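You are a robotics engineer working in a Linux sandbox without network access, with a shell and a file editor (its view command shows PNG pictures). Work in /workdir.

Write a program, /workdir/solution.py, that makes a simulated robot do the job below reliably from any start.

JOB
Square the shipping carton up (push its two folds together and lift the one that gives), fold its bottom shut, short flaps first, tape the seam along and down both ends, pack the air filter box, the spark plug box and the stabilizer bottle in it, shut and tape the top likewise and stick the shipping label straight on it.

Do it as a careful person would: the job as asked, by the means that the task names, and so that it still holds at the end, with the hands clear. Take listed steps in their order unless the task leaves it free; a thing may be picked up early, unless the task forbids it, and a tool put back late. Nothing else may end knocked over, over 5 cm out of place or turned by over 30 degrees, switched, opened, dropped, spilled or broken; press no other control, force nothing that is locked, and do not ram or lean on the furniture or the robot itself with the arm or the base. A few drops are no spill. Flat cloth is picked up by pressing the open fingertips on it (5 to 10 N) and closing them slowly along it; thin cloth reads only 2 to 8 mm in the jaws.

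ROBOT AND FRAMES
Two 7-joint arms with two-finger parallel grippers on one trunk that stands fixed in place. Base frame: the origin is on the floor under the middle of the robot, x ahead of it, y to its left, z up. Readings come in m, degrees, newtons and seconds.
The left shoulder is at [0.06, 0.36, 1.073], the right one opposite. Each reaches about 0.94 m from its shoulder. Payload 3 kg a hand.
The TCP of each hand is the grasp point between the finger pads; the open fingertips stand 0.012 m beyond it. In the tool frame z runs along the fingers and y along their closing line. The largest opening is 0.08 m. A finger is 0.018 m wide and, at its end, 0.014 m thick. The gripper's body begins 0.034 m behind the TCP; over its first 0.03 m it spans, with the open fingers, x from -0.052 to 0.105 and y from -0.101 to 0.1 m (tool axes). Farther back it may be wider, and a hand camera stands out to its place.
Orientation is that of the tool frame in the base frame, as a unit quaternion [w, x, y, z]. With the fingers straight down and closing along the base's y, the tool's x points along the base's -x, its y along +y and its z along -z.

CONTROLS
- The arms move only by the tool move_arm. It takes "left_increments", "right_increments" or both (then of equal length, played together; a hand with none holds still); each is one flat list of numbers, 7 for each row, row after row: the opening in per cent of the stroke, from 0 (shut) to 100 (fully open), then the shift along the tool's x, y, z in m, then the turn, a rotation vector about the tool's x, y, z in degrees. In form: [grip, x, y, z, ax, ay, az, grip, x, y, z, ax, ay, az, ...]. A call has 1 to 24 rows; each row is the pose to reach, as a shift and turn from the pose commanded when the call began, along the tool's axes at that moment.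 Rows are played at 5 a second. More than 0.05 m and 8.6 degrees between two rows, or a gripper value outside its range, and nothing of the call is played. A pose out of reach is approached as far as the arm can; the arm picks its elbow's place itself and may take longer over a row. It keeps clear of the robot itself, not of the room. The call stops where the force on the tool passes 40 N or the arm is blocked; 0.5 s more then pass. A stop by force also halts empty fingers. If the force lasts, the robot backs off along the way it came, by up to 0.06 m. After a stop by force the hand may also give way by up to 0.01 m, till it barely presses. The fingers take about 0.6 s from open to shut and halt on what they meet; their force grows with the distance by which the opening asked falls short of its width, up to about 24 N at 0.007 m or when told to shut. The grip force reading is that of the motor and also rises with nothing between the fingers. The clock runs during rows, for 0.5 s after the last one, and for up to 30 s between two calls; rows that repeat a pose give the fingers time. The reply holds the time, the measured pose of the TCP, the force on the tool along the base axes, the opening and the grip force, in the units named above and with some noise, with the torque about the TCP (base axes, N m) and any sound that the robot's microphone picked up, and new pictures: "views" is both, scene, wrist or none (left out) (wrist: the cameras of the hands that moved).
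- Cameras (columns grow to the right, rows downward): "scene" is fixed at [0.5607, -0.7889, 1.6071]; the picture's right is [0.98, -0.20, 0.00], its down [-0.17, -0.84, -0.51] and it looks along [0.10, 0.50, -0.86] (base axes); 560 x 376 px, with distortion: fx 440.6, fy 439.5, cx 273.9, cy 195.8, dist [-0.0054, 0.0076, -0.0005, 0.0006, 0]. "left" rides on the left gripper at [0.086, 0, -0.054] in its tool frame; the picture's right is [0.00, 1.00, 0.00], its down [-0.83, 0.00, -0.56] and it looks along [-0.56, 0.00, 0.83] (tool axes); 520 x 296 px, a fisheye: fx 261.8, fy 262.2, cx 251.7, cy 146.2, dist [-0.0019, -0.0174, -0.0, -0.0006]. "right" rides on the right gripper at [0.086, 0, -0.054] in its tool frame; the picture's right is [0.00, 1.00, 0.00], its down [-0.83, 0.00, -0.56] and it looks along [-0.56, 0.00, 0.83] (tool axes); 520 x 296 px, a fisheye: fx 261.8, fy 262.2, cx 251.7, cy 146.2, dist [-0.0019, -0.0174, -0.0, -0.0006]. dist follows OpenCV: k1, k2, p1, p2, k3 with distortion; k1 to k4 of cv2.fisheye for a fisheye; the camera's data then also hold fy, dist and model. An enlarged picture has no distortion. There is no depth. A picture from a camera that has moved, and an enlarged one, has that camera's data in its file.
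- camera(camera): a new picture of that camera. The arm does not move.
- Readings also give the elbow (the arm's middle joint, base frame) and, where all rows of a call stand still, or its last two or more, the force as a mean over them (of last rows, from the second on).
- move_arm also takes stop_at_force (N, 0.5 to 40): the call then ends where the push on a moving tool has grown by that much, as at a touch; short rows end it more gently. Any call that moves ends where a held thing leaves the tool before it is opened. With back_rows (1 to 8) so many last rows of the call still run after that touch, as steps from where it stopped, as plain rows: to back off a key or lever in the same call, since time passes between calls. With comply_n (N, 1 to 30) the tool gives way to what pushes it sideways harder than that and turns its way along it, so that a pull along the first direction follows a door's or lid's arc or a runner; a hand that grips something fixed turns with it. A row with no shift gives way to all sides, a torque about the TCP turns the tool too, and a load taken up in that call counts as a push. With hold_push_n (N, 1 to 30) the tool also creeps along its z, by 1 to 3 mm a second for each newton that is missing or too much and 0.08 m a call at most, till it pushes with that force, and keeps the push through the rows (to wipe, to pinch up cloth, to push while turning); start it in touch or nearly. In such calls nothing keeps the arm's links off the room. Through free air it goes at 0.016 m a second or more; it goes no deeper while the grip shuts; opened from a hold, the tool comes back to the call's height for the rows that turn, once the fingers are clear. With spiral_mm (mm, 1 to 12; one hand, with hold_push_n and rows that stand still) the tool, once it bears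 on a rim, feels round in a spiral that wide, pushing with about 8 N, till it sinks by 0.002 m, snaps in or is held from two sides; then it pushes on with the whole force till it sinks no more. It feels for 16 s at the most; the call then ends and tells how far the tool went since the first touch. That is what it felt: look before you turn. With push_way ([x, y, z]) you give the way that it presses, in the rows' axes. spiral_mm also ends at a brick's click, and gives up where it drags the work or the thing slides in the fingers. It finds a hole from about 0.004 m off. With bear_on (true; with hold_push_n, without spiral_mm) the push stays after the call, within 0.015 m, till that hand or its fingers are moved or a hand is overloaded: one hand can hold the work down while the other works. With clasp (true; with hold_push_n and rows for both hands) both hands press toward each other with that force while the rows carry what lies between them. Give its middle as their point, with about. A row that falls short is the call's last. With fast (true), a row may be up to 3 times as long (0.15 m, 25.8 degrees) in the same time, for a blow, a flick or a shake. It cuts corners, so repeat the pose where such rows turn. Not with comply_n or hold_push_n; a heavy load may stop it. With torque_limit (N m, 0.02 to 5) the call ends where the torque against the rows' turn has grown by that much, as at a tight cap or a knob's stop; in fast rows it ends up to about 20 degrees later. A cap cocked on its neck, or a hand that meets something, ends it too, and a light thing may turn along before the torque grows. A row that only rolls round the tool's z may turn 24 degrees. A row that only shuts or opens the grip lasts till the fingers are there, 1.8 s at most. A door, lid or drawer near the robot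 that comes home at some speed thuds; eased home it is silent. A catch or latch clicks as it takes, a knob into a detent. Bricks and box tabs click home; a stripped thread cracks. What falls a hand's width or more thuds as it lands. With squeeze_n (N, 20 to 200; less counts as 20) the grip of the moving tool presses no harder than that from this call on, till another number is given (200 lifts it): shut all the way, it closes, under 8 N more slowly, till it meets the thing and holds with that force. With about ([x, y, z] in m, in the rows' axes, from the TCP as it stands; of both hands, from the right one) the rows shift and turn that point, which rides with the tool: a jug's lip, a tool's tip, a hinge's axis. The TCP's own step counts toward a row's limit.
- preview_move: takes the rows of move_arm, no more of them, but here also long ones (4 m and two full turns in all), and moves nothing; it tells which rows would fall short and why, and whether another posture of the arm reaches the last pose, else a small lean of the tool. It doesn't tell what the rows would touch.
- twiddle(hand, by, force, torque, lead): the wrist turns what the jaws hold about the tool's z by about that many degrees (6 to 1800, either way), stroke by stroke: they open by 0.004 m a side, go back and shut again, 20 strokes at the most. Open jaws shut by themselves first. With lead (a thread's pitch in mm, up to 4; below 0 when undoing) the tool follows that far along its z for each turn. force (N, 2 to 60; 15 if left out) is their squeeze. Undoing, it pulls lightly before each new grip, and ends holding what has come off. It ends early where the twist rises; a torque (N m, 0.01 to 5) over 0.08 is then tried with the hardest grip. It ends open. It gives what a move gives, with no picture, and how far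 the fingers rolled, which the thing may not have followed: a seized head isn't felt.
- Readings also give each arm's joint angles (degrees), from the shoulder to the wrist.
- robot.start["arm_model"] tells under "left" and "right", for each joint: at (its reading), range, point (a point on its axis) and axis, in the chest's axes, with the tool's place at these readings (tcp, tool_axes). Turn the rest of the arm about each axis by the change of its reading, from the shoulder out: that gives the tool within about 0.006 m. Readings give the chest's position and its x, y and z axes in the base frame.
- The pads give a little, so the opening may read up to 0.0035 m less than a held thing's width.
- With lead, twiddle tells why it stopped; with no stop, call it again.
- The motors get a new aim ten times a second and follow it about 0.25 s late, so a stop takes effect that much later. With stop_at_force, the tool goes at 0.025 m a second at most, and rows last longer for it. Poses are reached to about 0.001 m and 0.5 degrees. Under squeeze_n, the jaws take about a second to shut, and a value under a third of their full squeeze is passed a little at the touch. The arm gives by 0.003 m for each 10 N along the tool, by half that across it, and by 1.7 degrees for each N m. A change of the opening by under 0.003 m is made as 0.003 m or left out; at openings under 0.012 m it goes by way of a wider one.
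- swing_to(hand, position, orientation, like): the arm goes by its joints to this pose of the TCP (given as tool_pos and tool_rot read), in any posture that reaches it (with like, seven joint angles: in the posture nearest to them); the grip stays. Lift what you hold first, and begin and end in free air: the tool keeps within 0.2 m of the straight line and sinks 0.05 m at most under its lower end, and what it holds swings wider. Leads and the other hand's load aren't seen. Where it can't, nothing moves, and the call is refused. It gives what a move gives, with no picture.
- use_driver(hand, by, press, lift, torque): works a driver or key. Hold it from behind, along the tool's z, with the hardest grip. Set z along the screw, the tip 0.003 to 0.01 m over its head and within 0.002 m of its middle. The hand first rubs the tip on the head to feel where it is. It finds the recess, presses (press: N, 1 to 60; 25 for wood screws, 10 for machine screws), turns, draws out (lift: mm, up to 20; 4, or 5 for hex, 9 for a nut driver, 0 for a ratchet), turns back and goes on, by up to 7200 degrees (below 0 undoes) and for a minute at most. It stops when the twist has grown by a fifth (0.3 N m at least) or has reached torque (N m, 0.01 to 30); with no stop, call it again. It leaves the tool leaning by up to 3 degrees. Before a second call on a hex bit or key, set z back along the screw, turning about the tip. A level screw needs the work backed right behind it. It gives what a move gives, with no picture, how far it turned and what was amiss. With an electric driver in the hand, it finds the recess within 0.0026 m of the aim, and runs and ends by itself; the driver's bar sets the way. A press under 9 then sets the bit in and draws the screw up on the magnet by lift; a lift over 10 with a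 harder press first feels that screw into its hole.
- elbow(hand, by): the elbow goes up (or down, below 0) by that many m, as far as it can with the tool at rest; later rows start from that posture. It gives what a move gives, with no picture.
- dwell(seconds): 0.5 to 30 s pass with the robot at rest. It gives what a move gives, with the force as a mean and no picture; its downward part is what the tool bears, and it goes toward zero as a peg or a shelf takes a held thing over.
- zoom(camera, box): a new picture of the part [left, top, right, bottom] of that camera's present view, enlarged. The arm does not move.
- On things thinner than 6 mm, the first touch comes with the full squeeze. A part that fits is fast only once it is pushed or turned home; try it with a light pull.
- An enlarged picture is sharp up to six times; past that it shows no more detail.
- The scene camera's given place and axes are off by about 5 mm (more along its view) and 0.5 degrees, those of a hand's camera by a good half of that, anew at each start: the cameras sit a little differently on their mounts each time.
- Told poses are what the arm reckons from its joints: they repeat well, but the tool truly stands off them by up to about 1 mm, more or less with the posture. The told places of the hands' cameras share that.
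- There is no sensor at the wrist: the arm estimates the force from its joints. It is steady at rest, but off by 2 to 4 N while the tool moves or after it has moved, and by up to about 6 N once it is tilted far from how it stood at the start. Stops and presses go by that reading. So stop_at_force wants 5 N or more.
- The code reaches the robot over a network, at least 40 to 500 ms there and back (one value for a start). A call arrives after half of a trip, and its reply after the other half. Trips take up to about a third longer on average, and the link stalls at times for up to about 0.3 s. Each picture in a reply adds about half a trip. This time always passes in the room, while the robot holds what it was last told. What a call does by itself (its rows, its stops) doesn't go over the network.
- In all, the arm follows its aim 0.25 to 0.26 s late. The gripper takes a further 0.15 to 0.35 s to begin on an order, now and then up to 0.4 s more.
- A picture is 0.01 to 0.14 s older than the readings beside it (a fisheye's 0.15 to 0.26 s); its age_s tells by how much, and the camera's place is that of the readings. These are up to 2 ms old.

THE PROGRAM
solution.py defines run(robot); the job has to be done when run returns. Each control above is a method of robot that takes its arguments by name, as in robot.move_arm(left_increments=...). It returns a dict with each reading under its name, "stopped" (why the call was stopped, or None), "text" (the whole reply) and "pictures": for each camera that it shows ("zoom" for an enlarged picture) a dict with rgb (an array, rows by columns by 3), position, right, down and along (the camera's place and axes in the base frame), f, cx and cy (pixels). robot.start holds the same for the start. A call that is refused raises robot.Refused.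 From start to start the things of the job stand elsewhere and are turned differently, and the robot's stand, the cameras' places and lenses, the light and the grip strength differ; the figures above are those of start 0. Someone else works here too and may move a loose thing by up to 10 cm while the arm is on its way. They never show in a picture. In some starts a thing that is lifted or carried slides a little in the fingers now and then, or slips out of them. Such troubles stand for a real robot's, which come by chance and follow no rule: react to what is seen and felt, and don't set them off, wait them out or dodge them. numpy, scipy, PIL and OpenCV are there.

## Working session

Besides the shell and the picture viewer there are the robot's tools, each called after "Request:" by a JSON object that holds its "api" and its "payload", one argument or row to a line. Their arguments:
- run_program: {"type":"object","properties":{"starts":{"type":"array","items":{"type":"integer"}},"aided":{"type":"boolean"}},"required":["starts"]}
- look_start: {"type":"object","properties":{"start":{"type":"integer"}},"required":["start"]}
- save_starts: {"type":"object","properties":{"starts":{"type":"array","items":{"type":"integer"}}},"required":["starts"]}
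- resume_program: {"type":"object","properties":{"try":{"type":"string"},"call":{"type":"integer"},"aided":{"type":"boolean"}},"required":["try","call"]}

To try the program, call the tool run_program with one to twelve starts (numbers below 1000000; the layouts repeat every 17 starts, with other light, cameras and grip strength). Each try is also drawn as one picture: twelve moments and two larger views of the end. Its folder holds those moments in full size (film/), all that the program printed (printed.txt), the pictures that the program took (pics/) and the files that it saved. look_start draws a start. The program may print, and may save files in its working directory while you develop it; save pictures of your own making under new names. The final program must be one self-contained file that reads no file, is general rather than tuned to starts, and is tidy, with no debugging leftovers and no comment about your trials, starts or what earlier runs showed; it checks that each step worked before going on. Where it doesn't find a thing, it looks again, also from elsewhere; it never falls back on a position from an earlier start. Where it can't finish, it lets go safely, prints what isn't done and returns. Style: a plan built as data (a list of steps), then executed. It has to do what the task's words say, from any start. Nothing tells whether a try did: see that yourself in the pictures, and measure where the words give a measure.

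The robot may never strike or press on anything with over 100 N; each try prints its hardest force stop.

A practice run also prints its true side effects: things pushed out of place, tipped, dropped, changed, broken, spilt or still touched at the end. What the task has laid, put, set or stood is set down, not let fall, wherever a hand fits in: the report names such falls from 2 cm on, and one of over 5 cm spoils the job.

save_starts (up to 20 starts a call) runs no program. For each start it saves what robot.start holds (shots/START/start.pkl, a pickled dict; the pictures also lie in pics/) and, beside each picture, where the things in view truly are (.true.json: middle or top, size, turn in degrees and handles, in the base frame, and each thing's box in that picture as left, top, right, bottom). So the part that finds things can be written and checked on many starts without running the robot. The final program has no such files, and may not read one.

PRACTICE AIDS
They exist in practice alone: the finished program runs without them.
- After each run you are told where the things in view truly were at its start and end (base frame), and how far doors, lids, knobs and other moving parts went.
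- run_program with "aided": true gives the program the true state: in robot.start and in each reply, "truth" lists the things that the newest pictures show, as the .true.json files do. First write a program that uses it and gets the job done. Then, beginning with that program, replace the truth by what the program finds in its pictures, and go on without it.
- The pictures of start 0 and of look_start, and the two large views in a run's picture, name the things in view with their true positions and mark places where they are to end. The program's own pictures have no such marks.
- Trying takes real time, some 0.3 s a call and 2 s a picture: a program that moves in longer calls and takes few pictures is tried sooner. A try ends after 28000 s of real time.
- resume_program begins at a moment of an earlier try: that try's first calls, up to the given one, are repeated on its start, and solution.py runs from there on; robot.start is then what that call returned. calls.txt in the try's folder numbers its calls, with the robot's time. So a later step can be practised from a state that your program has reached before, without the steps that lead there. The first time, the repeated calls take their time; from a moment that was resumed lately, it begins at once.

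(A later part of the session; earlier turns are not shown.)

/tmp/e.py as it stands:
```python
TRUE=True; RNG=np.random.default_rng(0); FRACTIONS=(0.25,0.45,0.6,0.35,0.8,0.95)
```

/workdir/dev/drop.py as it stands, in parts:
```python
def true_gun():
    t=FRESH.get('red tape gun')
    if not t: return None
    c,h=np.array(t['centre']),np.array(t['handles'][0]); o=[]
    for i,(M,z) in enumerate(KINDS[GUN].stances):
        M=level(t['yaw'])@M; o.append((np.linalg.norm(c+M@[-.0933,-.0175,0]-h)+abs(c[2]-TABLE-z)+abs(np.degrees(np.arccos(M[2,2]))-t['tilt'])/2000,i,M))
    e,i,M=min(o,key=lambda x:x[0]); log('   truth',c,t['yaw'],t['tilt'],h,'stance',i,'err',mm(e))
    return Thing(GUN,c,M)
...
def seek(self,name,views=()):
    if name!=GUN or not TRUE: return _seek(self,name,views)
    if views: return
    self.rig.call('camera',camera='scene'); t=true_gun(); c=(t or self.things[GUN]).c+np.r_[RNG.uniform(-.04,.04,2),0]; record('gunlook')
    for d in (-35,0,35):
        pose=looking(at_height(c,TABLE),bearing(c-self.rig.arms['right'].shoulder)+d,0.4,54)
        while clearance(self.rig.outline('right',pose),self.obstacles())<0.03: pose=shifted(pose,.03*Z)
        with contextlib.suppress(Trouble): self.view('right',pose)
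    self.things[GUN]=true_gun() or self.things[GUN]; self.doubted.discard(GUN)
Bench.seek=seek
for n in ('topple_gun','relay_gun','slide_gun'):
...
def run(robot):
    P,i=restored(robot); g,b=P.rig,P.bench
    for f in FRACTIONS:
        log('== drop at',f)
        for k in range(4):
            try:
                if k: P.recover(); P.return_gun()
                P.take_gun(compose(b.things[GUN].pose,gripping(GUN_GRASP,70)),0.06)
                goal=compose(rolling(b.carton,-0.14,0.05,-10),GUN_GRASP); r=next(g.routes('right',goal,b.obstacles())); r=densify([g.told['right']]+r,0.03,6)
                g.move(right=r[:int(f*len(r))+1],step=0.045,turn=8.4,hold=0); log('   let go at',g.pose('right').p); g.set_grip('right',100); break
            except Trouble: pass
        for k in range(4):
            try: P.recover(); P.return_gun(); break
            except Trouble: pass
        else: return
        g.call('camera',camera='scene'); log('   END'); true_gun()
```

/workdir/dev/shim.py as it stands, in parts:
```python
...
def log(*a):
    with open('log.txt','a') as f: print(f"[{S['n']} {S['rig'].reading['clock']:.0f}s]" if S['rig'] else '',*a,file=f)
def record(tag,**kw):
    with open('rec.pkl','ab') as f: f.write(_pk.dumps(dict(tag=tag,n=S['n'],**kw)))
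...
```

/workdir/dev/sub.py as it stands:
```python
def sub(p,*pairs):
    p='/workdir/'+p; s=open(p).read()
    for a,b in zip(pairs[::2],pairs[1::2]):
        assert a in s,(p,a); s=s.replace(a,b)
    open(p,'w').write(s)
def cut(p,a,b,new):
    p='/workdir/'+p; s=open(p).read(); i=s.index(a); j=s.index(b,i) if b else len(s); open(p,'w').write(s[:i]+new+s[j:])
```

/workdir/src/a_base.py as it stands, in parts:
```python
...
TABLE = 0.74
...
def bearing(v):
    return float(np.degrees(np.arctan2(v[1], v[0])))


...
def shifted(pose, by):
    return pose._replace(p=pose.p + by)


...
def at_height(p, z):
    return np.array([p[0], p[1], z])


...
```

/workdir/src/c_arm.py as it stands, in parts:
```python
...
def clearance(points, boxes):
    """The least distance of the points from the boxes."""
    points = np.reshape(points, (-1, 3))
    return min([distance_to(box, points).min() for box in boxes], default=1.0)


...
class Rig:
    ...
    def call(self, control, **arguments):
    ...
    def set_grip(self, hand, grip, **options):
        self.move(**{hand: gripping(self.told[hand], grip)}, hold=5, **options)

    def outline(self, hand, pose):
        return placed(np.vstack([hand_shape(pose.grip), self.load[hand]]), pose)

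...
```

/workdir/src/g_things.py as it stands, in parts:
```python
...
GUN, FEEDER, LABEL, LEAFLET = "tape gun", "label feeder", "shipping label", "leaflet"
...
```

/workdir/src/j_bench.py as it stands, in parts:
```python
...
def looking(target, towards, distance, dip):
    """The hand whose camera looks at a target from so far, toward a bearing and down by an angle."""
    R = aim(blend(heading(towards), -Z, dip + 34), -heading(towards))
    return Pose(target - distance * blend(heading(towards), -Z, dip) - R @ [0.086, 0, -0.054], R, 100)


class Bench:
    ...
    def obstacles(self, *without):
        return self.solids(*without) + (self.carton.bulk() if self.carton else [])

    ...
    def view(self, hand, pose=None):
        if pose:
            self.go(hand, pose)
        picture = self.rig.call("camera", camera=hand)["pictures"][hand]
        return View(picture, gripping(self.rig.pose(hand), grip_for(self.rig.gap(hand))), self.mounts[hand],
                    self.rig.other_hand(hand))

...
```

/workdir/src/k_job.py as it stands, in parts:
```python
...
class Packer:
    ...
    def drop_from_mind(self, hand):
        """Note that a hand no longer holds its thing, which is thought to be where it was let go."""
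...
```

```bash
cd /workdir && cat src/c_arm.py
```

```text
# ---------------------------------------------------------------- the arms

class Arm:
    """Kinematics of one arm, to foresee whether it can follow a path."""

    def __init__(self, start, hand):
        model = start["arm_model"][hand]
        chest = np.array(start["chest position"])
        self.zero = np.array(model["at"], float)
        self.low, self.high = np.array(model["range"], float).T
        self.points = np.array(model["point"]) + chest
        self.axes = np.array([unit(a) for a in model["axis"]])
        self.tcp = np.array(model["tcp"]) + chest
        self.tool = np.array(model["tool_axes"]).T
        self.shoulder = self.points[1]

    def forward(self, q):
        R, t, points, axes = np.eye(3), np.zeros(3), [], []
        for p, a, turn in zip(self.points, self.axes, np.radians(q - self.zero)):
            points.append(R @ p + t)
            axes.append(R @ a)
            R = R @ from_vector(a * turn)
            t = points[-1] - R @ p
        return R @ self.tcp + t, R @ self.tool, np.array(points), np.array(axes)

    def solve(self, pose, q, rounds=20):
        """Joint angles for a pose, reached from q, and how far they miss it."""
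        middle, half = (self.high + self.low) / 2, (self.high - self.low) / 2
        for i in range(rounds + 1):
            p, R, points, axes = self.forward(q)
            miss = np.r_[pose.p - p, 0.3 * cv2.Rodrigues(pose.R @ R.T)[0].ravel()]
            if i == rounds or (i > 2 and miss @ miss < 1e-7):
                return q, np.linalg.norm(miss)
            J = np.vstack([np.cross(axes, p - points).T, 0.3 * axes.T])
            u = (q - middle) / half
            weighted = J.T / (1 + (25 * np.maximum(np.abs(u) - 0.8, 0)) ** 2)[:, None]
            solver = weighted @ np.linalg.inv(J @ weighted + 1e-4 * np.eye(6))
            away = -0.15 * u ** 7
            step = solver @ (miss - J @ away) + away
            step *= min(1, 0.25 / (np.abs(step).max() + 1e-9))
            q = np.clip(q + np.degrees(step), self.low + 1, self.high - 1)

    def stretch(self, places, directions):
        """The least distance from shoulder to wrist with the tool at these places, pointing these ways."""
        way = self.shoulder - places + 0.21 * directions
        along = (way * directions).sum(-1)
        return np.hypot(np.sqrt((way ** 2).sum(-1) - along ** 2) - 0.088, along)

    def room(self, q):
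        """Degrees left to the nearest joint limit or to the outstretched elbow."""
        return min((q - self.low).min(), (self.high - q).min(), q[3] - 35)

    def follow(self, poses, q):
        """The postures along a path, or None where the arm would fall short."""
        postures = []
        for pose in poses:
            q, miss = self.solve(pose, q)
            if miss > 0.002:
                return None
            postures.append(q)
        return postures

    def postures(self, pose):
        """Some different ways to stand at a pose, with the elbow up."""
        found = []
        azimuth = bearing(pose.p - self.shoulder)
        for swivel, roll in itertools.product((0, 50, -50), (-150, -45, 60)):
            seed = np.array([azimuth - swivel, 45, swivel, 100, 0, 70, roll], float)
            q, miss = self.solve(pose, seed, 60)
            if miss < 0.002 and all(np.abs(q - other).max() > 15 for other in found):
                found.append(q)
        return found

    def plain_posture(self, pose):
        """The posture for a pose with the elbow straight up."""
        q = np.array([bearing(pose.p - self.shoulder), 20, 0, 110, 0, 60, -45])
        for _ in range(4):
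            q, _ = self.solve(pose, q * [1, 1, 0, 1, 1, 1, 1], 30)
        return q

    def links(self, q):
        """Centres of balls of 6 cm radius that stand for the forearm and the wrist."""
        p, R, points, _ = self.forward(q)
        return np.vstack([np.linspace(points[3], points[5], 5), p - 0.2 * R[:, 2]])


def slab(front, back, pitch):
    """Points on the skin between two rectangles, each (x0, x1, y0, y1, z)."""
    points = []
    layers = int(abs(back[4] - front[4]) / pitch) + 2
    for k, (x0, x1, y0, y1, z) in enumerate(np.linspace(front, back, layers)):
        xs = np.linspace(x0, x1, int((x1 - x0) / pitch) + 2)
        ys = np.linspace(y0, y1, int((y1 - y0) / pitch) + 2)
        points += [(x, y, z) for x in xs for y in ys
                   if k in (0, layers - 1) or x in (x0, x1) or y in (y0, y1)]
    return np.array(points)


FINGERTIP = np.array([0.009, 0, 0.0123])
FINGER = np.vstack([
    slab((-.009, .009, 0, .014, .0123), (-.009, .009, 0, .014, -.006), 0.01),
    slab((-.009, .009, .008, .014, -.006), (-.0105, .0105, .012, .026, -.024), 0.01),
    slab((-.0105, .0105, .012, .026, -.03), (-.0105, .0105, .012, .026, -.034), 0.02)])
HOUSING = np.vstack([
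    slab((-.016, .016, -.096, .096, -.034), (-.021, .021, -.102, .102, -.05), 0.017),
    slab((-.021, .021, -.102, .102, -.062), (-.027, .027, -.1, .1, -.12), 0.02),
    slab((-.052, -.028, -.022, .022, -.042), (-.052, -.028, -.022, .022, -.085), 0.02),
    slab((-.013, .013, -.013, .013, .013), (-.013, .013, -.013, .013, -.013), 0.015)
    @ rot(Y, -34).T + [.093, 0, -.065],
    np.linspace([.03, 0, -.092], [.08, 0, -.07], 5),
    [0.047 * heading(a) - h * Z for a in range(0, 360, 30) for h in (.125, .145, .17)]])


def half_gap(grip):
    return grip * 0.0004


def grip_for(gap):
    return float(np.clip(gap / 0.0008, 0, 100))


def fingers(grip):
    finger = FINGER + half_gap(grip) * Y
    return np.vstack([finger, finger * [1, -1, 1]])


def placed(points, pose):
    return points @ pose.R.T + pose.p


def hand_shape(grip):
    return np.vstack([HOUSING, fingers(grip)])


def clearance(points, boxes):
    """The least distance of the points from the boxes."""
    points = np.reshape(points, (-1, 3))
    return min([distance_to(box, points).min() for box in boxes], default=1.0)


def between(a, b, step, turn):
    """How many rows it takes from one pose to the next."""
    rows = max(np.linalg.norm(b.p - a.p) / step, angle_between(a.R, b.R) / turn)
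    return max(1, int(np.ceil(rows - 1e-3)))


def interpolate(a, b, rows):
    turn = to_vector(a.R.T @ b.R)
    return [Pose(a.p + (b.p - a.p) * f, a.R @ from_vector(turn * f), b.grip)
            for f in np.arange(1, rows + 1) / rows]


def densify(path, step=0.04, turn=10):
    dense = list(path[:1])
    for a, b in zip(path, path[1:]):
        dense += interpolate(a, b, between(a, b, step, turn))
    return dense


def tilt_and_twist(R):
    """A tool frame as a tilt out of the plumb (a rotation vector) and a twist about it."""
    axis = np.cross(-Z, R[:, 2])
    tilt = axis / (np.linalg.norm(axis) + 1e-12) * np.arccos(np.clip(-R[2, 2], -1, 1))
    return tilt, bearing(from_vector(-tilt) @ R[:, 0])


def glide(a, b, long_way):
    """Poses from a to b with the fingers kept downward, twisting the short or the long way."""
    (tilt0, twist0), (tilt1, twist1) = tilt_and_twist(a.R), tilt_and_twist(b.R)
    twist = wrap(twist1 - twist0)
    if long_way:
        twist -= 360 * np.sign(twist)
    turn = np.hypot(twist, np.degrees(np.linalg.norm(tilt1 - tilt0)))
    rows = int(max(np.linalg.norm(b.p - a.p) / 0.04, turn / 7.5)) + 1
    return [Pose(a.p + (b.p - a.p) * f,
                 from_vector(tilt0 + (tilt1 - tilt0) * f) @ aim(-Z, heading(twist0 + twist * f)), b.grip)
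            for f in np.arange(1, rows + 1) / rows]


class Rig:
    """The robot, moved by poses in the base frame."""

    def __init__(self, robot):
        self.robot = robot
        self.reading = dict(robot.start)
        self.arms = {hand: Arm(robot.start, hand) for hand in HANDS}
        self.told = {hand: self.pose(hand)._replace(grip=grip_for(self.gap(hand))) for hand in HANDS}
        self.load = {hand: np.zeros((0, 3)) for hand in HANDS}
        self.heard = ""

    def call(self, control, **arguments):
        try:
            reply = getattr(self.robot, control)(**arguments)
        except self.robot.Refused as refusal:
            raise Trouble(f"{control} was refused: {refusal}") from None
        self.reading.update(reply)
        self.heard += "".join(line for line in reply["text"].splitlines() if line.startswith("heard"))
        return reply

    def listen(self):
        """What was heard since the last time of asking."""
        heard, self.heard = self.heard, ""
        return heard

    def pose(self, hand):
        w, x, y, z = self.reading[hand + "_tool_rot"]
        return Pose(np.array(self.reading[hand + "_tool_pos"]), Rotation.from_quat([x, y, z, w]).as_matrix())

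    def force(self, hand):
        return np.array(self.reading[hand + "_ft_force"])

    def gap(self, hand):
        return self.reading[hand + "_finger_gap"]

    def joints(self, hand):
        return np.array(self.reading[hand + "_joint angles"], float)

    def miss(self, hand):
        """How far the tool stands from where it was told to, in m and in degrees."""
        told, pose = self.told[hand], self.pose(hand)
        return np.linalg.norm(pose.p - told.p), angle_between(pose.R, told.R)

    def settle(self, hand):
        self.told[hand] = self.pose(hand)._replace(grip=self.told[hand].grip)

    def dwell(self, seconds):
        self.call("dwell", seconds=seconds)

    def play(self, rows, **options):
        """Play rows of poses; True where a touch that was asked for ended them."""
        count = len(next(iter(rows.values())))
        size = -(-count // -(-count // 24))
        for first in range(0, count, size):
            arguments = {}
            for hand, poses in rows.items():
                p, R, _ = self.told[hand]
                arguments[hand + "_increments"] = [
                    float(v) for row in poses[first:first + size]
                    for v in (row.grip, *R.T @ (row.p - p), *np.degrees(to_vector(R.T @ row.R)))]
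            stopped = self.call("move_arm", views="none", **arguments, **options)["stopped"]
            short = []
            for hand, poses in rows.items():
                self.told[hand] = poses[first:first + size][-1]
                distance, angle = self.miss(hand)
                if stopped or distance > 0.03 or angle > 8:
                    self.settle(hand)
                    short.append(hand)
            if stopped and "stop_at_force" in options:
                return True
            require(not short, f"the {' and '.join(short)} arm stopped short ({stopped or 'out of reach'})")
        return False

    def move(self, left=None, right=None, step=0.018, turn=8, hold=1, **options):
        """Move one hand or both in step through waypoints, at so many m and degrees a row."""
        paths = {hand: [path] if isinstance(path, Pose) else list(path)
                 for hand, path in zip(HANDS, (left, right)) if path is not None}
        rows = {hand: [self.told[hand]] for hand in paths}
        for i in range(max(map(len, paths.values()))):
            goals = {hand: path[min(i, len(path) - 1)] for hand, path in paths.items()}
            count = max(between(rows[hand][-1], goal, step, turn) for hand, goal in goals.items())
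            for hand, goal in goals.items():
                last = rows[hand][-1]
                rows[hand] += interpolate(last, goal if goal.grip is not None else gripping(goal, last.grip), count)
        return self.play({hand: r[1:] + r[-1:] * hold for hand, r in rows.items()}, **options)

    def set_grip(self, hand, grip, **options):
        self.move(**{hand: gripping(self.told[hand], grip)}, hold=5, **options)

    def outline(self, hand, pose):
        return placed(np.vstack([hand_shape(pose.grip), self.load[hand]]), pose)

    def other_hand(self, hand):
        """Boxes round the other hand and its wrist."""
        p, R, _ = self.told[OTHER[hand]]
        return [Box(p - 0.06 * R[:, 2], R, np.array([0.05, 0.12, 0.09])),
                Box(p - 0.07 * R[:, 2] + 0.06 * R[:, 0], R, np.array([0.07, 0.035, 0.05])),
                Box(p - 0.22 * R[:, 2], R, np.array([0.08, 0.08, 0.08]))]

    def ease(self, hand, poses, q, boxes):
        """Degrees of room that the arm keeps along poses; negative if it cannot follow them."""
        arm = self.arms[hand]
        postures = arm.follow(poses, q)
        if postures is None:
            return -1
        links = np.vstack([arm.links(q) for q in postures[::2]])
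        if min(clearance(links, boxes), links[:, 2].min() - TABLE) < 0.055:
            return -1
        return min(arm.room(q) for q in postures[len(postures) // 8:])

    def best_ease(self, hand, path, boxes=()):
        """The room that the arm keeps along a path if it starts in its best posture for it."""
        return max((self.ease(hand, densify(path, 0.06, 20), q, boxes) for q in self.arms[hand].postures(path[0])),
                   default=-1)

    def routes(self, hand, goal, boxes):
        """Free ways to a goal, up, across and down: the lowest for either sense of twist."""
        here = self.told[hand]
        boxes = boxes + self.other_hand(hand)
        ends = min(clearance(self.outline(hand, gripping(pose, goal.grip)), boxes) for pose in (here, goal))
        floor = TABLE + (0.085 if np.linalg.norm((goal.p - here.p)[:2]) > 0.05 else 0.01)
        for long_way in (False, True):
            for z in np.arange(min(here.p[2], goal.p[2]), 1.22, 0.03):
                a, b = (Pose(at_height(pose.p, max(z, pose.p[2])), pose.R, goal.grip) for pose in (here, goal))
                across = glide(a, b, long_way)
                points = np.vstack([self.outline(hand, pose) for pose in [a] + across])
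                if clearance(points, boxes) > min(0.025, ends - 0.002) and points[:, 2].min() > floor:
                    yield [gripping(a, here.grip)] + across + [goal]
                    break

    def travel(self, hand, goal, boxes, then=()):
        """Go to a goal clear of the boxes, in a posture in which the arm can go on through `then`."""
        goal = goal if goal.grip is not None else gripping(goal, self.told[hand].grip)
        after = densify([goal, *then])
        outline = self.outline(hand, goal)
        require(min(clearance(outline, boxes), outline[:, 2].min() - TABLE) > 0,
                f"there is no room for the {hand} hand at {np.round(goal.p, 2)}")
        routes = list(self.routes(hand, goal, boxes))
        best, room = None, 0
        for route in routes:
            ease = self.ease(hand, densify([self.told[hand]] + route) + after, self.joints(hand), boxes)
            if ease > room + 4 * (best is not None):
                best, room = route, ease
            if room > 12:
                break
        if room < 6:
            best = self.swing(hand, goal, after, boxes, room) or best
        require(best, f"the {hand} arm finds no way to {np.round(goal.p, 2)}")
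        near = shifted(goal, min(0.14, best[-2].p[2] - goal.p[2]) * Z)
        self.move(**{hand: best[:-1] + densify([near, goal], 0.02)}, step=0.045, turn=8.4)
        distance, angle = self.miss(hand)
        if distance > 0.002 or angle > 0.8:
            self.settle(hand)
            self.move(**{hand: goal})
            require(self.miss(hand)[0] < 0.005, f"the {hand} arm does not reach {np.round(goal.p, 2)}")

    def swing(self, hand, goal, after, boxes, to_beat):
        """Change to a better posture high over the table; gives the way from there to the goal."""
        here, arm = self.told[hand], self.arms[hand]
        inward = unit(at_height(arm.shoulder - goal.p, 0))
        high = Pose(at_height(goal.p + 0.08 * inward, max(1.1, goal.p[2])), goal.R, goal.grip)
        rest = [high, goal._replace(p=at_height(goal.p, max(1.0, goal.p[2]))), goal]
        options = sorted((self.ease(hand, densify(rest) + after, q, boxes), q.tolist()) for q in arm.postures(high))
        postures = [q for room, q in options[::-1] if room > to_beat + 2]
        if postures:
            inward = unit(at_height(arm.shoulder - here.p, 0))
            self.move(**{hand: [here._replace(p=at_height(here.p, max(1.0, here.p[2]))),
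                                here._replace(p=at_height(here.p + 0.05 * inward, max(1.1, here.p[2])))]}, step=0.04)
            require(any(self.swing_to(hand, high, q) for q in postures), f"the {hand} arm cannot change its posture")
        return rest if postures else None

    def swing_to(self, hand, pose, posture):
        """Whether the arm could go to a pose by its joints."""
        x, y, z, w = map(float, Rotation.from_matrix(pose.R).as_quat())
        with contextlib.suppress(Trouble):
            self.call("swing_to", hand=hand, position=pose.p.tolist(), orientation=[w, x, y, z], like=list(map(float, posture)))
            self.settle(hand)
            return True
        return False

    def straighten(self, hand):
        """With the hand high over the table, bring an elbow that has wandered aside back up."""
        if abs(self.joints(hand)[2]) > 50:
            self.swing_to(hand, self.told[hand], self.arms[hand].plain_posture(self.told[hand]))
```

```bash
cd /workdir && cat src/a_base.py src/d_carton.py src/i_places.py; cat dev/tr.sh dev/lg.sh mk.py
```

```text
"""Set up a shipping carton, pack it, tape it shut and label it, with two arms."""
import contextlib
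import copy
import functools
import heapq
import itertools
from collections import namedtuple

import cv2
import numpy as np
from scipy.spatial.transform import Rotation

X, Y, Z = np.eye(3)
HANDS = ("left", "right")
OTHER = dict(zip(HANDS, HANDS[::-1]))
TABLE = 0.74


class Trouble(Exception):
    """A step did not go as it should."""


def require(condition, complaint):
    if not condition:
        raise Trouble(complaint)


# ---------------------------------------------------------------- geometry

Pose = namedtuple("Pose", "p R grip", defaults=[None])
Box = namedtuple("Box", "c R half round", defaults=[False])


def unit(v):
    return np.asarray(v, float) / np.linalg.norm(v)


def cos_sin(degrees):
    return np.cos(np.radians(degrees)), np.sin(np.radians(degrees))


def blend(u, v, degrees):
    """The direction u, leant toward v by so many degrees."""
    c, s = cos_sin(degrees)
    return u * c + v * s


def heading(degrees):
    return blend(X, Y, degrees)


def bearing(v):
    return float(np.degrees(np.arctan2(v[1], v[0])))


def wrap(degrees, period=360):
    return (degrees + period / 2) % period - period / 2


def from_vector(v):
    return cv2.Rodrigues(np.asarray(v, float))[0]


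def to_vector(R):
    return Rotation.from_matrix(R).as_rotvec()


def rot(axis, degrees):
    return from_vector(unit(axis) * np.radians(degrees))


def angle_between(A, B):
    return float(np.degrees(np.arccos(np.clip((np.trace(A.T @ B) - 1) / 2, -1, 1))))


def aim(z, x):
    """The tool frame with the fingers along z and the camera on the side of x."""
    z = unit(z)
    x = unit(x - z * (x @ z))
    return frame(x, cross(z, x))


def level(yaw):
    return frame(heading(yaw), heading(yaw + 90))


def shifted(pose, by):
    return pose._replace(p=pose.p + by)


def backed(pose, distance):
    return shifted(pose, -distance * pose.R[:, 2])


def gripping(pose, grip):
    return pose._replace(grip=grip)


def compose(base, pose):
    """A pose that is given in the frame `base`, in the room's frame."""
    return Pose(base.p + base.R @ pose.p, base.R @ pose.R, pose.grip)


def relative(base, pose):
    """A pose in the room, in the frame `base`."""
    return Pose((pose.p - base.p) @ base.R, base.R.T @ pose.R, pose.grip)


def inverse(pose):
    return Pose(-pose.p @ pose.R, pose.R.T)


def cross(u, v):
    return np.array([u[1] * v[2] - u[2] * v[1], u[2] * v[0] - u[0] * v[2], u[0] * v[1] - u[1] * v[0]])


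def frame(x, y):
    return np.array([x, y, cross(x, y)]).T


def block(c, R, *half):
    return Box(np.asarray(c, float), R, np.array(half))


def drum(c, R, radius, half_height):
    """A cylinder about the third axis of R."""
    return Box(np.asarray(c, float), R, np.array([radius, radius, half_height]), True)


def skin(box):
    """The corners of a box, or points round the rims of a cylinder."""
    rim = [heading(turn) for turn in range(0, 360, 30)] if box.round else [X + Y, X - Y, Y - X, -X - Y]
    return box.c + (np.vstack([rim - Z, rim + Z]) * box.half) @ box.R.T


def at_height(p, z):
    return np.array([p[0], p[1], z])


def distance_to(box, points):
    """Signed distance of each point from a box."""
    d = np.abs((points - box.c) @ box.R)
    if box.round:
        d = np.stack([np.hypot(d[..., 0], d[..., 1]), d[..., 2]], -1) - box.half[1:]
    else:
        d = d - box.half
    return np.linalg.norm(np.maximum(d, 0), axis=-1) + np.minimum(d.max(-1), 0)


DOWN = aim(-Z, -X)


# ---------------------------------------------------------------- the carton

CARD = 0.0033
HALF = np.array([0.11, 0.075, 0.0505])
OUTER = HALF + [CARD, CARD, 0.0017]
FLAP, TAPE = 0.076, 0.048
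HINGE, CREASE = (0.0445, HALF[2]), (0.047, HALF[2])  # short and long flaps: inner edge and middle of the fold
TUBE = HALF[2] + FLAP
FLOOR = TABLE + 2 * CARD
SHORT, LONG = (0, 1), (2, 3)


class Carton:
    """The carton.

    Its axes are a along it, n across it and u toward the end that is being worked on.  `flaps`
    and `far_flaps` hold the angles at that end and at the other one, for the sides -a, +a, -n
    and +n: 0 in line with the wall, 90 shut, below 0 bent outward.  `skew` is the angle between
    its walls: about 0 folded flat, 90 square.
    """

    def __init__(self, c, M, flaps=(0, 0, 0, 0), far_flaps=(0, 0, 0, 0), skew=90):
        self.c, self.M, self.skew = np.array(c, float), M, skew
        self.flaps, self.far_flaps = np.array(flaps, float), np.array(far_flaps, float)
        self.a, self.n, self.u = M.T
        self.pose, self.yaw = Pose(self.c, M), bearing(self.a)

    def changed(self, **changes):
        return Carton(**{**dict(c=self.c, M=self.M, flaps=self.flaps, far_flaps=self.far_flaps, skew=self.skew),
                         **changes})

    def posed(self, c, M):
        """The same carton resting on the table over c."""
        below = OUTER[2] if (self.far_flaps if M[2, 2] > 0 else self.flaps).min() > 80 else TUBE
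        height = np.abs(M[2]) @ [OUTER[0], HALF[1] * cos_sin(self.skew)[1] + CARD, below]
        return self.changed(c=at_height(c, TABLE + height), M=M)

    def moved(self, dx, dy, turn):
        return self.changed(c=self.c + [dx, dy, 0], M=level(turn) @ self.M)

    def folded(self, which, angles):
        flaps = self.flaps.copy()
        flaps[list(which)] = angles
        return self.changed(flaps=flaps)

    def reversed(self):
        """The same carton, with its other end as the one to work on."""
        order = [0, 1, 3, 2]
        return Carton(self.c, self.M * [1, -1, -1], self.far_flaps[order], self.flaps[order], 180 - self.skew)

    def outward(self, k):
        return (blend(self.a, self.n, self.skew - 90), self.n)[k // 2] * (-1, 1)[k % 2]

    def wall(self, k):
        """The middle of a wall's inner face."""
        return self.c + HALF[k // 2] * (self.a, blend(self.a, self.n, self.skew))[k // 2] * (-1, 1)[k % 2]

    def flap(self, k, angle=None, end=1):
        """Middle of the hinge, direction from it to the free edge, and the outer face's normal."""
        if angle is None:
            angle = (self.flaps if end > 0 else self.far_flaps)[k]
        out, up = self.outward(k), end * self.u
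        return self.wall(k) + HINGE[k // 2] * up, blend(up, -out, angle), blend(out, up, angle)

    def flap_panel(self, k, angle=None, end=1):
        _, along, normal = self.flap(k, angle, end)
        crease = self.wall(k) + CARD / 2 * self.outward(k) + CREASE[k // 2] * end * self.u
        return block(crease + along * FLAP / 2, frame(along, normal), FLAP / 2, CARD / 2, HALF[1 - k // 2] - 0.003)

    def solids(self):
        """Boxes for the four walls, the four flaps, the four far flaps and, if the flaps are shut, the tape on them."""
        walls = [block(self.wall(k) + CARD / 2 * self.outward(k), frame(self.u, self.outward(k)),
                       CREASE[k // 2], CARD / 2, HALF[1 - k // 2]) for k in range(4)]
        tape = [block(self.c + OUTER[2] * self.u, self.M, OUTER[0], TAPE / 2, 0.0002)] if self.is_shut() else []
        return walls + [self.flap_panel(k, end=end) for end in (1, -1) for k in range(4)] + tape

    def is_shut(self):
        return self.flaps.min() >= 90

    def bulk(self):
        """Boxes to steer round."""
        return self.solids() + ([Box(self.c, self.M, HALF)] if self.skew > 80 else [])


def lying(c, yaw, skew):
    """The carton on its -n wall, its bottom flaps toward the robot at a yaw of -90."""
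    return Carton(c, frame(heading(yaw), Z), skew=skew).posed(c, frame(heading(yaw), Z))


# ---------------------------------------------------------------- choosing places

SHARED = np.array([0.68, -0.26, 0])  # about here both arms reach, and the feeder and the gun leave room
STRETCH = 0.705


def lowest(points):
    """Of the points over each small patch of the table, the lowest."""
    points = points[np.argsort(points[:, 2])]
    return points[np.unique(np.round(points[:, :2] / 0.008), axis=0, return_index=True)[1]]


def rim(box):
    """Points along a box's edges."""
    return edge_samples(tuple(box.half), box.round, 0.02)[:, :3] @ box.R.T + box.c


def part(items, first, last):
    return items[int(first * len(items)):int(np.ceil(last * len(items)))]


def hands_sweep(strokes, span=(0, 1)):
    return [placed(hand_shape(pose.grip), pose) for hand in HANDS
            for pose in densify(part(path_of(hand, strokes), *span), 0.025)]


def sweep(strokes, carton, to, span=(0, 1)):
    """The points that the hands and the carton pass through."""
    stages = [carton.changed(c=pose.p, M=pose.R) for pose in way(carton, to, 0)[:-1]] + [to]
    return lowest(np.vstack(hands_sweep(strokes, span)
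                            + [rim(solid) for stage in part(stages, *span) for solid in stage.solids()]))


def excess(value, easy, hard):
    """A cost that is 0 up to an easy value and 1 at a hard one, and steep beyond that."""
    share = np.maximum((value - easy) / (hard - easy), 0)
    return share ** 3 + 30 * np.maximum(share - 1, 0)


class Station:
    """The steps that are done in one place, from the carry that leads there to the one that leads away."""

    def __init__(self, bench, carton, steps):
        self.bench, self.arms = bench, bench.rig.arms
        carton = carton.posed(SHARED, carton.M)
        self.first, self.paths, self.eases = steps[0].after(carton), [], {}
        points, feet = [], []
        for step in steps:
            to = step.after(carton)
            strokes = step.strokes(carton, to)
            span = (0.6, 1) if step is steps[0] else (0, 0.4) if step.strokes is carrying else (0, 1)
            points.append(sweep(strokes, carton, to, span))
            feet += [skin(Box(to.c, to.M, OUTER))] * (span[1] == 1)
            self.paths += [(hand, part(path_of(hand, strokes), *span)) for hand in HANDS if path_of(hand, strokes)]
            carton = to
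        self.points, self.feet = lowest(np.vstack(points)), np.vstack(feet)
        self.tools = [(hand, np.array([pose.p for pose in path]), np.array([pose.R[:, 2] for pose in path]))
                      for hand, path in self.paths]

    def motion(self, dx, dy, turn):
        return Pose(self.first.c + [dx, dy, 0] - level(turn) @ self.first.c, level(turn))

    def strain(self, *shift):
        """What it costs in reach, and in overhang at the table's edge, to do the steps so far off."""
        motion = self.motion(*shift)
        stretch = max(self.arms[hand].stretch(placed(places, motion), ways @ motion.R.T).max()
                      for hand, places, ways in self.tools)
        return excess(stretch, 0.64, STRETCH) + excess(self.bench.front - placed(self.feet, motion)[:, 0].min(), -0.02, 0.02)

    def crowding(self, *shift):
        """What it costs in nearness to the things that have to stay where they are."""
        return excess(clearance(placed(self.points, self.motion(*shift)), self.bench.solids(*GOODS)), 0.05, 0.008)

    def cramp(self, dx, dy, turn):
        """What it costs in nearness to the joints' limits."""
        cell = round(dx / 0.025), round(dy / 0.04), turn
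        if cell not in self.eases:
            self.eases[cell] = min(self.bench.rig.best_ease(hand, [compose(self.motion(dx, dy, turn), pose) for pose in path])
                                   for hand, path in self.paths)
        return excess(self.eases[cell], 16, 3)

    def best_place(self):
        """The carton at the cheapest place; the costs that take long are reckoned only where they matter."""
        shifts = itertools.product(np.arange(-0.11, 0.09, 0.01), np.arange(-0.14, 0.11, 0.01), range(-20, 21, 5))
        queue = sorted((np.sum(np.square(shift) / [0.1, 0.1, 2000]), 0, shift) for shift in shifts)
        costs = self.strain, self.crowding, self.cramp
        while True:
            cost, known, shift = heapq.heappop(queue)
            if known == len(costs):
                return self.first.moved(*shift)
            heapq.heappush(queue, (cost + costs[known](*shift), known + 1, shift))
#!/bin/bash
# tr.sh RUN : only the unusual lines
for d in /workdir/runs/$1*; do echo "#### $(basename $d) $(tail -1 $d/trace.txt | cut -d' ' -f1,2)"; awk '/== /{s=$0; next} /TROUBLE|STOP|heard|swing|feel|gun slide|False|taken|PACKED|label/{if(s){print s; s=""} print}' $d/log.txt | grep -v "heard: rip\(, rip\)*$\|^\S* \S*       " | sed -E 's/  +/ /g; s/\(the readings are from after the stop\)//; s/; the commanded pose[^[]*/ /; s/stopped in row//; s/the force on the tool//; s/ cpu[0-9]+//' | cut -c1-${2:-170}; done
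#!/bin/bash
# lg.sh RUN : compact log
for d in /workdir/runs/$1*; do echo "#### $(basename $d)"; grep -v "sought\|^\S* \S*       \|mounts\|heard: rip\(, rip\)*$" $d/log.txt | sed -E 's/ a\[[^]]*\]//; s/ u\[[^]]*\]//; s/ (tyaw|tilt)[-0-9.]+//g; s/ [a-z]{2,3}=-?[0-9]+//g; s/  +/ /g; s/\(the readings are from after the stop\)//; s/; the commanded pose[^[]*/ /' | cut -c1-${2:-170}; done
# mk.py [from RUN STEP] [to STEP] [extra.py ...] : dev build
import sys,glob,pickle,base64,zlib,subprocess
a=sys.argv[1:]; o=''
if a[:1]==['from']:
    d=glob.glob(f'/workdir/runs/{a[1]}*')[0]; raw=open(f'{d}/state{int(a[2]):02d}.pkl','rb').read()
    o+=f"STATE={base64.b64encode(zlib.compress(raw))!r}\n"; print('try',d.split('/')[-1],'call',pickle.loads(raw)['n']); a=a[3:]
if a[:1]==['to']: o+=f'STOP_AT={a[1]}\n'; a=a[2:]
open('/tmp/_st.py','w').write(o); subprocess.run(['python3','build.py','dev/shim.py','/tmp/_st.py',*a])
```

```bash
cd /workdir && python3 - <<'E'
exec(open('dev/sub.py').read())
sub('dev/drop.py',"""    if views: return
    self.rig.call('camera',camera='scene'); t=true_gun(); c=(t or self.things[GUN]).c+np.r_[RNG.uniform(-.04,.04,2),0]; record('gunlook')
    for d in (-35,0,35):
        pose=looking(at_height(c,TABLE),bearing(c-self.rig.arms['right'].shoulder)+d,0.4,54)
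        while clearance(self.rig.outline('right',pose),self.obstacles())<0.03: pose=shifted(pose,.03*Z)
        with contextlib.suppress(Trouble): self.view('right',pose)
    self.things[GUN]=true_gun() or self.things[GUN]; self.doubted.discard(GUN)
""","""    c=self.things[GUN].c; record('gunlook'); t=None
    for d in (0,-35,35):
        pose=looking(at_height(c,TABLE),bearing(c-self.rig.arms['right'].shoulder)+d,0.4,54)
        while clearance(self.rig.outline('right',pose),self.obstacles())<0.03: pose=shifted(pose,.03*Z)
        with contextlib.suppress(Trouble): self.view('right',pose)
        if not t and (t:=true_gun()): c=t.c+np.r_[RNG.uniform(-.02,.02,2),0]
    self.things[GUN]=t or self.things[GUN]
""","g.set_grip('right',100); break","g.set_grip('right',100); P.drop_from_mind('right'); break",
"g.call('camera',camera='scene'); log('   END'); true_gun()","log('   END'); b.seek(GUN)")
E
python3 mk.py from 075_start0 8 dev/drop.py /tmp/e.py
```

```text
2324 lines
try 075_start0 call 129
```

Request:
{"api": "resume_program", "payload": {
  "try": "075_start0",
  "call": 129,
  "aided": true
}}

```text
start 0: the program ran to its end; ended at 566 s after 103 calls; force stops 0; side effects: none; picture: runs/081_start0/film.png
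truly, at the start (base frame, m): shipping carton middle [0.63, -0.319, 0.742], turned -74.0 degrees; air filter box middle [0.607, -0.07, 0.756], turned -45.0 degrees; shipping carton inside top [0.587, -0.332, 0.818], turned -74.0 degrees; spark plug box middle [0.814, -0.211, 0.753], turned -126.0 degrees; stabilizer bottle middle [0.684, 0.096, 0.779], turned -14.0 degrees; shipping label middle [0.725, -0.084, 0.815], turned -94.0 degrees; shipping carton back bottom flap middle [0.586, -0.488, 0.751], turned to 0.0 degrees (shut 90.0, open 0.0); shipping carton front bottom flap middle [0.544, -0.344, 0.742], turned to 0.0 degrees (shut 90.0, open 0.0); shipping carton left bottom flap middle [0.538, -0.309, 0.748], turned to 0.0 degrees (shut 90.0, open 0.0); label feeder middle [0.751, -0.086, 0.777], turned -94.0 degrees; shipping carton back wall middle [0.671, -0.463, 0.751], turned to 178.0 degrees (shut 90.0, open 0.0); shipping carton left wall middle [0.62, -0.286, 0.748], turned to 2.0 degrees (shut 90.0, open 0.0); shipping carton back top flap middle [0.757, -0.439, 0.751], turned to 0.0 degrees (shut 90.0, open 0.0); shipping carton front top flap middle [0.715, -0.295, 0.742], turned to 0.0 degrees (shut 90.0, open 0.0); shipping carton left top flap middle [0.702, -0.262, 0.748], turned to 0.0 degrees (shut 90.0, open 0.0)
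truly, at the end (base frame, m): shipping carton middle [0.674, -0.327, 0.866], turned 20.0 degrees; air filter box middle [0.612, 0.2, 0.756], turned 0.0 degrees; spark plug box middle [0.587, 0.075, 0.753], turned -124.0 degrees; stabilizer bottle middle [0.684, 0.096, 0.779], turned -14.0 degrees; shipping label middle [0.725, -0.084, 0.815], turned -94.0 degrees; shipping carton front bottom flap middle [0.665, -0.301, 0.944], turned to 45.4 degrees (shut 90.0, open 0.0); shipping carton left bottom flap middle [0.58, -0.279, 0.915], turned to 87.1 degrees (shut 90.0, open 0.0); shipping carton right bottom flap middle [0.719, -0.229, 0.915], turned to 87.0 degrees (shut 90.0, open 0.0); shipping carton back bottom flap middle [0.633, -0.207, 0.944], turned to 44.7 degrees (shut 90.0, open 0.0); shipping carton left wall middle [0.544, -0.291, 0.866], turned to 89.3 degrees (shut 90.0, open 0.0); shipping carton front top flap middle [0.674, -0.326, 0.778], turned to 0.7 degrees (shut 90.0, open 0.0); shipping carton back wall middle [0.624, -0.181, 0.866], turned to 90.7 degrees (shut 90.0, open 0.0); shipping carton left top flap middle [0.544, -0.291, 0.782], turned to 0.0 degrees (shut 90.0, open 0.0); red tape gun middle [0.791, -0.328, 0.768], turned 28.0 degrees; shipping carton back top flap middle [0.625, -0.182, 0.778], turned to 1.4 degrees (shut 90.0, open 0.0); label feeder middle [0.751, -0.086, 0.777], turned -94.0 degrees
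truly, parts that move: shipping carton back bottom flap turns from 90 (shut) to 0 (open) degrees: 0 at the start, 0 to 44.9 on the way, 44.7 at the end; shipping carton front bottom flap turns from 90 (shut) to 0 (open) degrees: 0 at the start, 0 to 46 on the way, 45.4 at the end; shipping carton left bottom flap turns from 90 (shut) to 0 (open) degrees: 0 at the start, 0 to 87.1 on the way, 87.1 at the end; shipping carton back wall turns from 90 (shut) to 0 (open) degrees: 178 at the start, 90.4 to 178 on the way, 90.7 at the end; shipping carton left wall turns from 90 (shut) to 0 (open) degrees: 2 at the start, 2 to 89.6 on the way, 89.3 at the end; shipping carton back top flap turns from 90 (shut) to 0 (open) degrees: 0 at the start, 0 to 1.4 on the way, 1.4 at the end; shipping carton front top flap turns from 90 (shut) to 0 (open) degrees: 0 at the start, 0 to 0.7 on the way, 0.7 at the end; shipping carton left top flap turns from 90 (shut) to 0 (open) degrees: 0 at the start, 0 to 0 on the way, 0 at the end
```

```bash
cd /workdir && grep -v "^\S* \S*    look\|confirm" runs/081_start0/log.txt | sed -E 's/  +/ /g' | cut -c1-170
```

```text
[129 374s] == drop at 0.25
[129 374s] take right tape gun
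[135 385s] taken gap 22.0 23.9
[136 388s] let go at [ 0.7384 -0.6288 0.9259]
[137 390s] recover
[142 404s] swing right [-24. -12. 0. 119. 13. 72. -87.] -> [-25. -12. 1. 119. 13. 72. -87.]
[146 409s] truth [ 0.755 -0.633 0.769] -1.0 0 [ 0.661 -0.648 0.769] stance 0 err 1.0
[150 415s] slide_gun
[150 415s] take right tape gun
[156 425s] taken gap 22.0 24.3
[160 433s] slide_gun done gap 56.0 [2. 1. 0.]
[160 433s] END
[162 436s] truth [ 0.755 -0.69 0.769] 14.0 0 [ 0.669 -0.73 0.769] stance 0 err 0.5
[166 442s] == drop at 0.45
[166 442s] take right tape gun
[172 453s] taken gap 22.0 24.0
[173 457s] let go at [ 0.7574 -0.5362 0.9943]
[174 459s] ** heard: thud
[174 459s] recover
[182 475s] truth [ 0.791 -0.328 0.768] 28.0 177 [ 0.7 -0.356 0.763] stance 1 err 2.7
[194 497s] truth [ 0.791 -0.328 0.768] 28.0 177 [ 0.7 -0.356 0.763] stance 1 err 2.7
[194 497s] relay_gun
[194 497s] TROUBLE the tape gun lies out of reach
[194 497s] recover
[207 520s] truth [ 0.791 -0.328 0.768] 28.0 177 [ 0.7 -0.356 0.763] stance 1 err 2.7
[207 520s] relay_gun
[207 520s] TROUBLE the tape gun lies out of reach
[207 520s] recover
[219 541s] truth [ 0.791 -0.328 0.768] 28.0 177 [ 0.7 -0.356 0.763] stance 1 err 2.7
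[219 541s] relay_gun
[219 541s] TROUBLE the tape gun lies out of reach
[219 541s] recover
[224 555s] swing right [-17. -17. -0. 124. 12. 71. -81.] -> [-18. -17. 0. 124. 12. 71. -81.]
[232 566s] truth [ 0.791 -0.328 0.768] 28.0 177 [ 0.7 -0.356 0.763] stance 1 err 2.7
[232 566s] relay_gun
[232 566s] TROUBLE the tape gun lies out of reach
```

View /workdir/runs/081_start0/film.png

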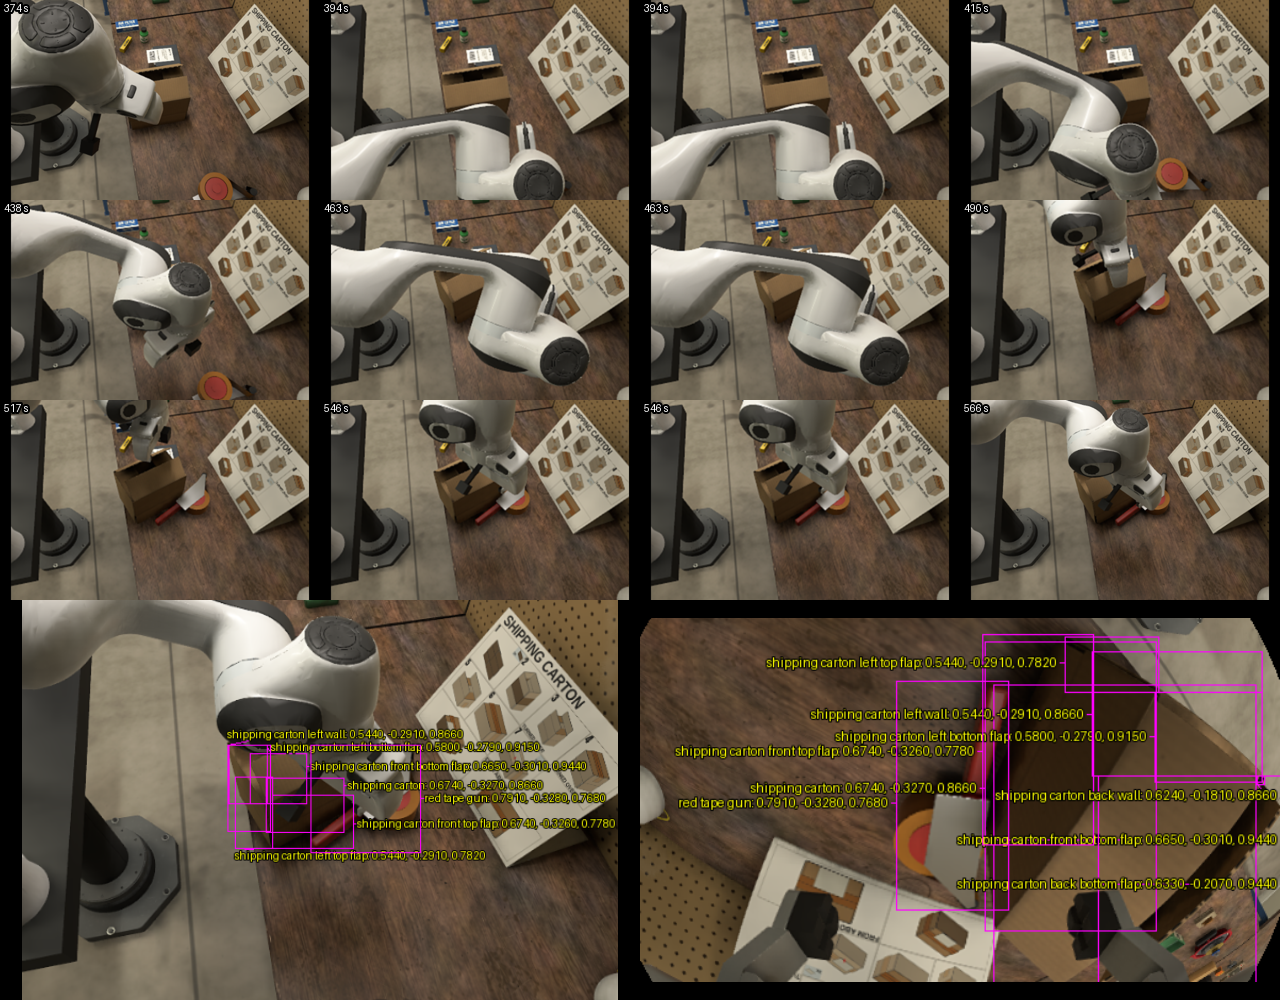

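```bash
cd /workdir && ls runs | tail -12; for r in 075_start0 075_start9 076_start0 077_start0 076_start9 077_start9; do [ -d runs/$r ] && { echo "### $r"; grep -n "left the tool\|left the\|thud\|take right tape\|taken gap 2[12]" runs/$r/log.txt | cut -c1-200 | head -12; }; done
```

```text
074_start4
074_start9
075_start0
075_start10
075_start4
075_start9
076_start9
077_start0
078_start10
079_start10
080_start0
081_start0
### 075_start0
36:[129 374s]    take right tape gun
38:[135 387s]    taken gap 22.0 24.2
44:[161 437s]    ** heard: thud
45:[161 437s]    STOP stopped in row 5 (right hand): the held thing left the tool; the commanded pose is now the measured one [array([ 0., -0.,  1.]), array([-0.,  2.,  0.])]
46:[161 437s]    TROUBLE the right arm stopped short (stopped in row 5 (right hand): the held thing left the tool; the commanded pose is now the measured one)
51:[169 452s]    take right tape gun
58:[177 494s]    take right tape gun
65:[186 510s]    take right tape gun
### 075_start9
13:[23 81s]    STOP stopped in row 6 (right hand): the held thing left the tool; the commanded pose is now the measured one [array([-0.,  2., -0.]), array([-2.,  0.,  1.])]
14:[23 81s]    TROUBLE the right arm stopped short (stopped in row 6 (right hand): the held thing left the tool; the commanded pose is now the measured one)
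42:[135 384s]    take right tape gun
44:[141 395s]    taken gap 22.0 22.0
45:[145 402s]    take right tape gun
47:[151 411s]    taken gap 22.0 21.7
57:[184 476s]    take right tape gun
59:[190 492s]    taken gap 22.0 21.8
78:[239 598s]    take right tape gun
80:[245 611s]    taken gap 22.0 21.8
81:[248 621s]    STOP stopped in row 4 (right hand): the held thing left the tool; the commanded pose is now the measured one [array([-2.,  4.,  3.]), array([-3.,  1., -0.])]
82:[248 621s]    TROUBLE the right arm stopped short (stopped in row 4 (right hand): the held thing left the tool; the commanded pose is now the measured one)
### 077_start0
1:[136 440s]    ** heard: thud
2:[136 440s]    STOP stopped in row 3 (right hand): the held thing left the tool; the commanded pose is now the measured one [array([1., 1., 1.]), array([1., 2., 0.])]
3:[136 440s]    TROUBLE the right arm stopped short (stopped in row 3 (right hand): the held thing left the tool; the commanded pose is now the measured one)
### 076_start9grep: runs/076_start9/log.txt: No such file or directory
```

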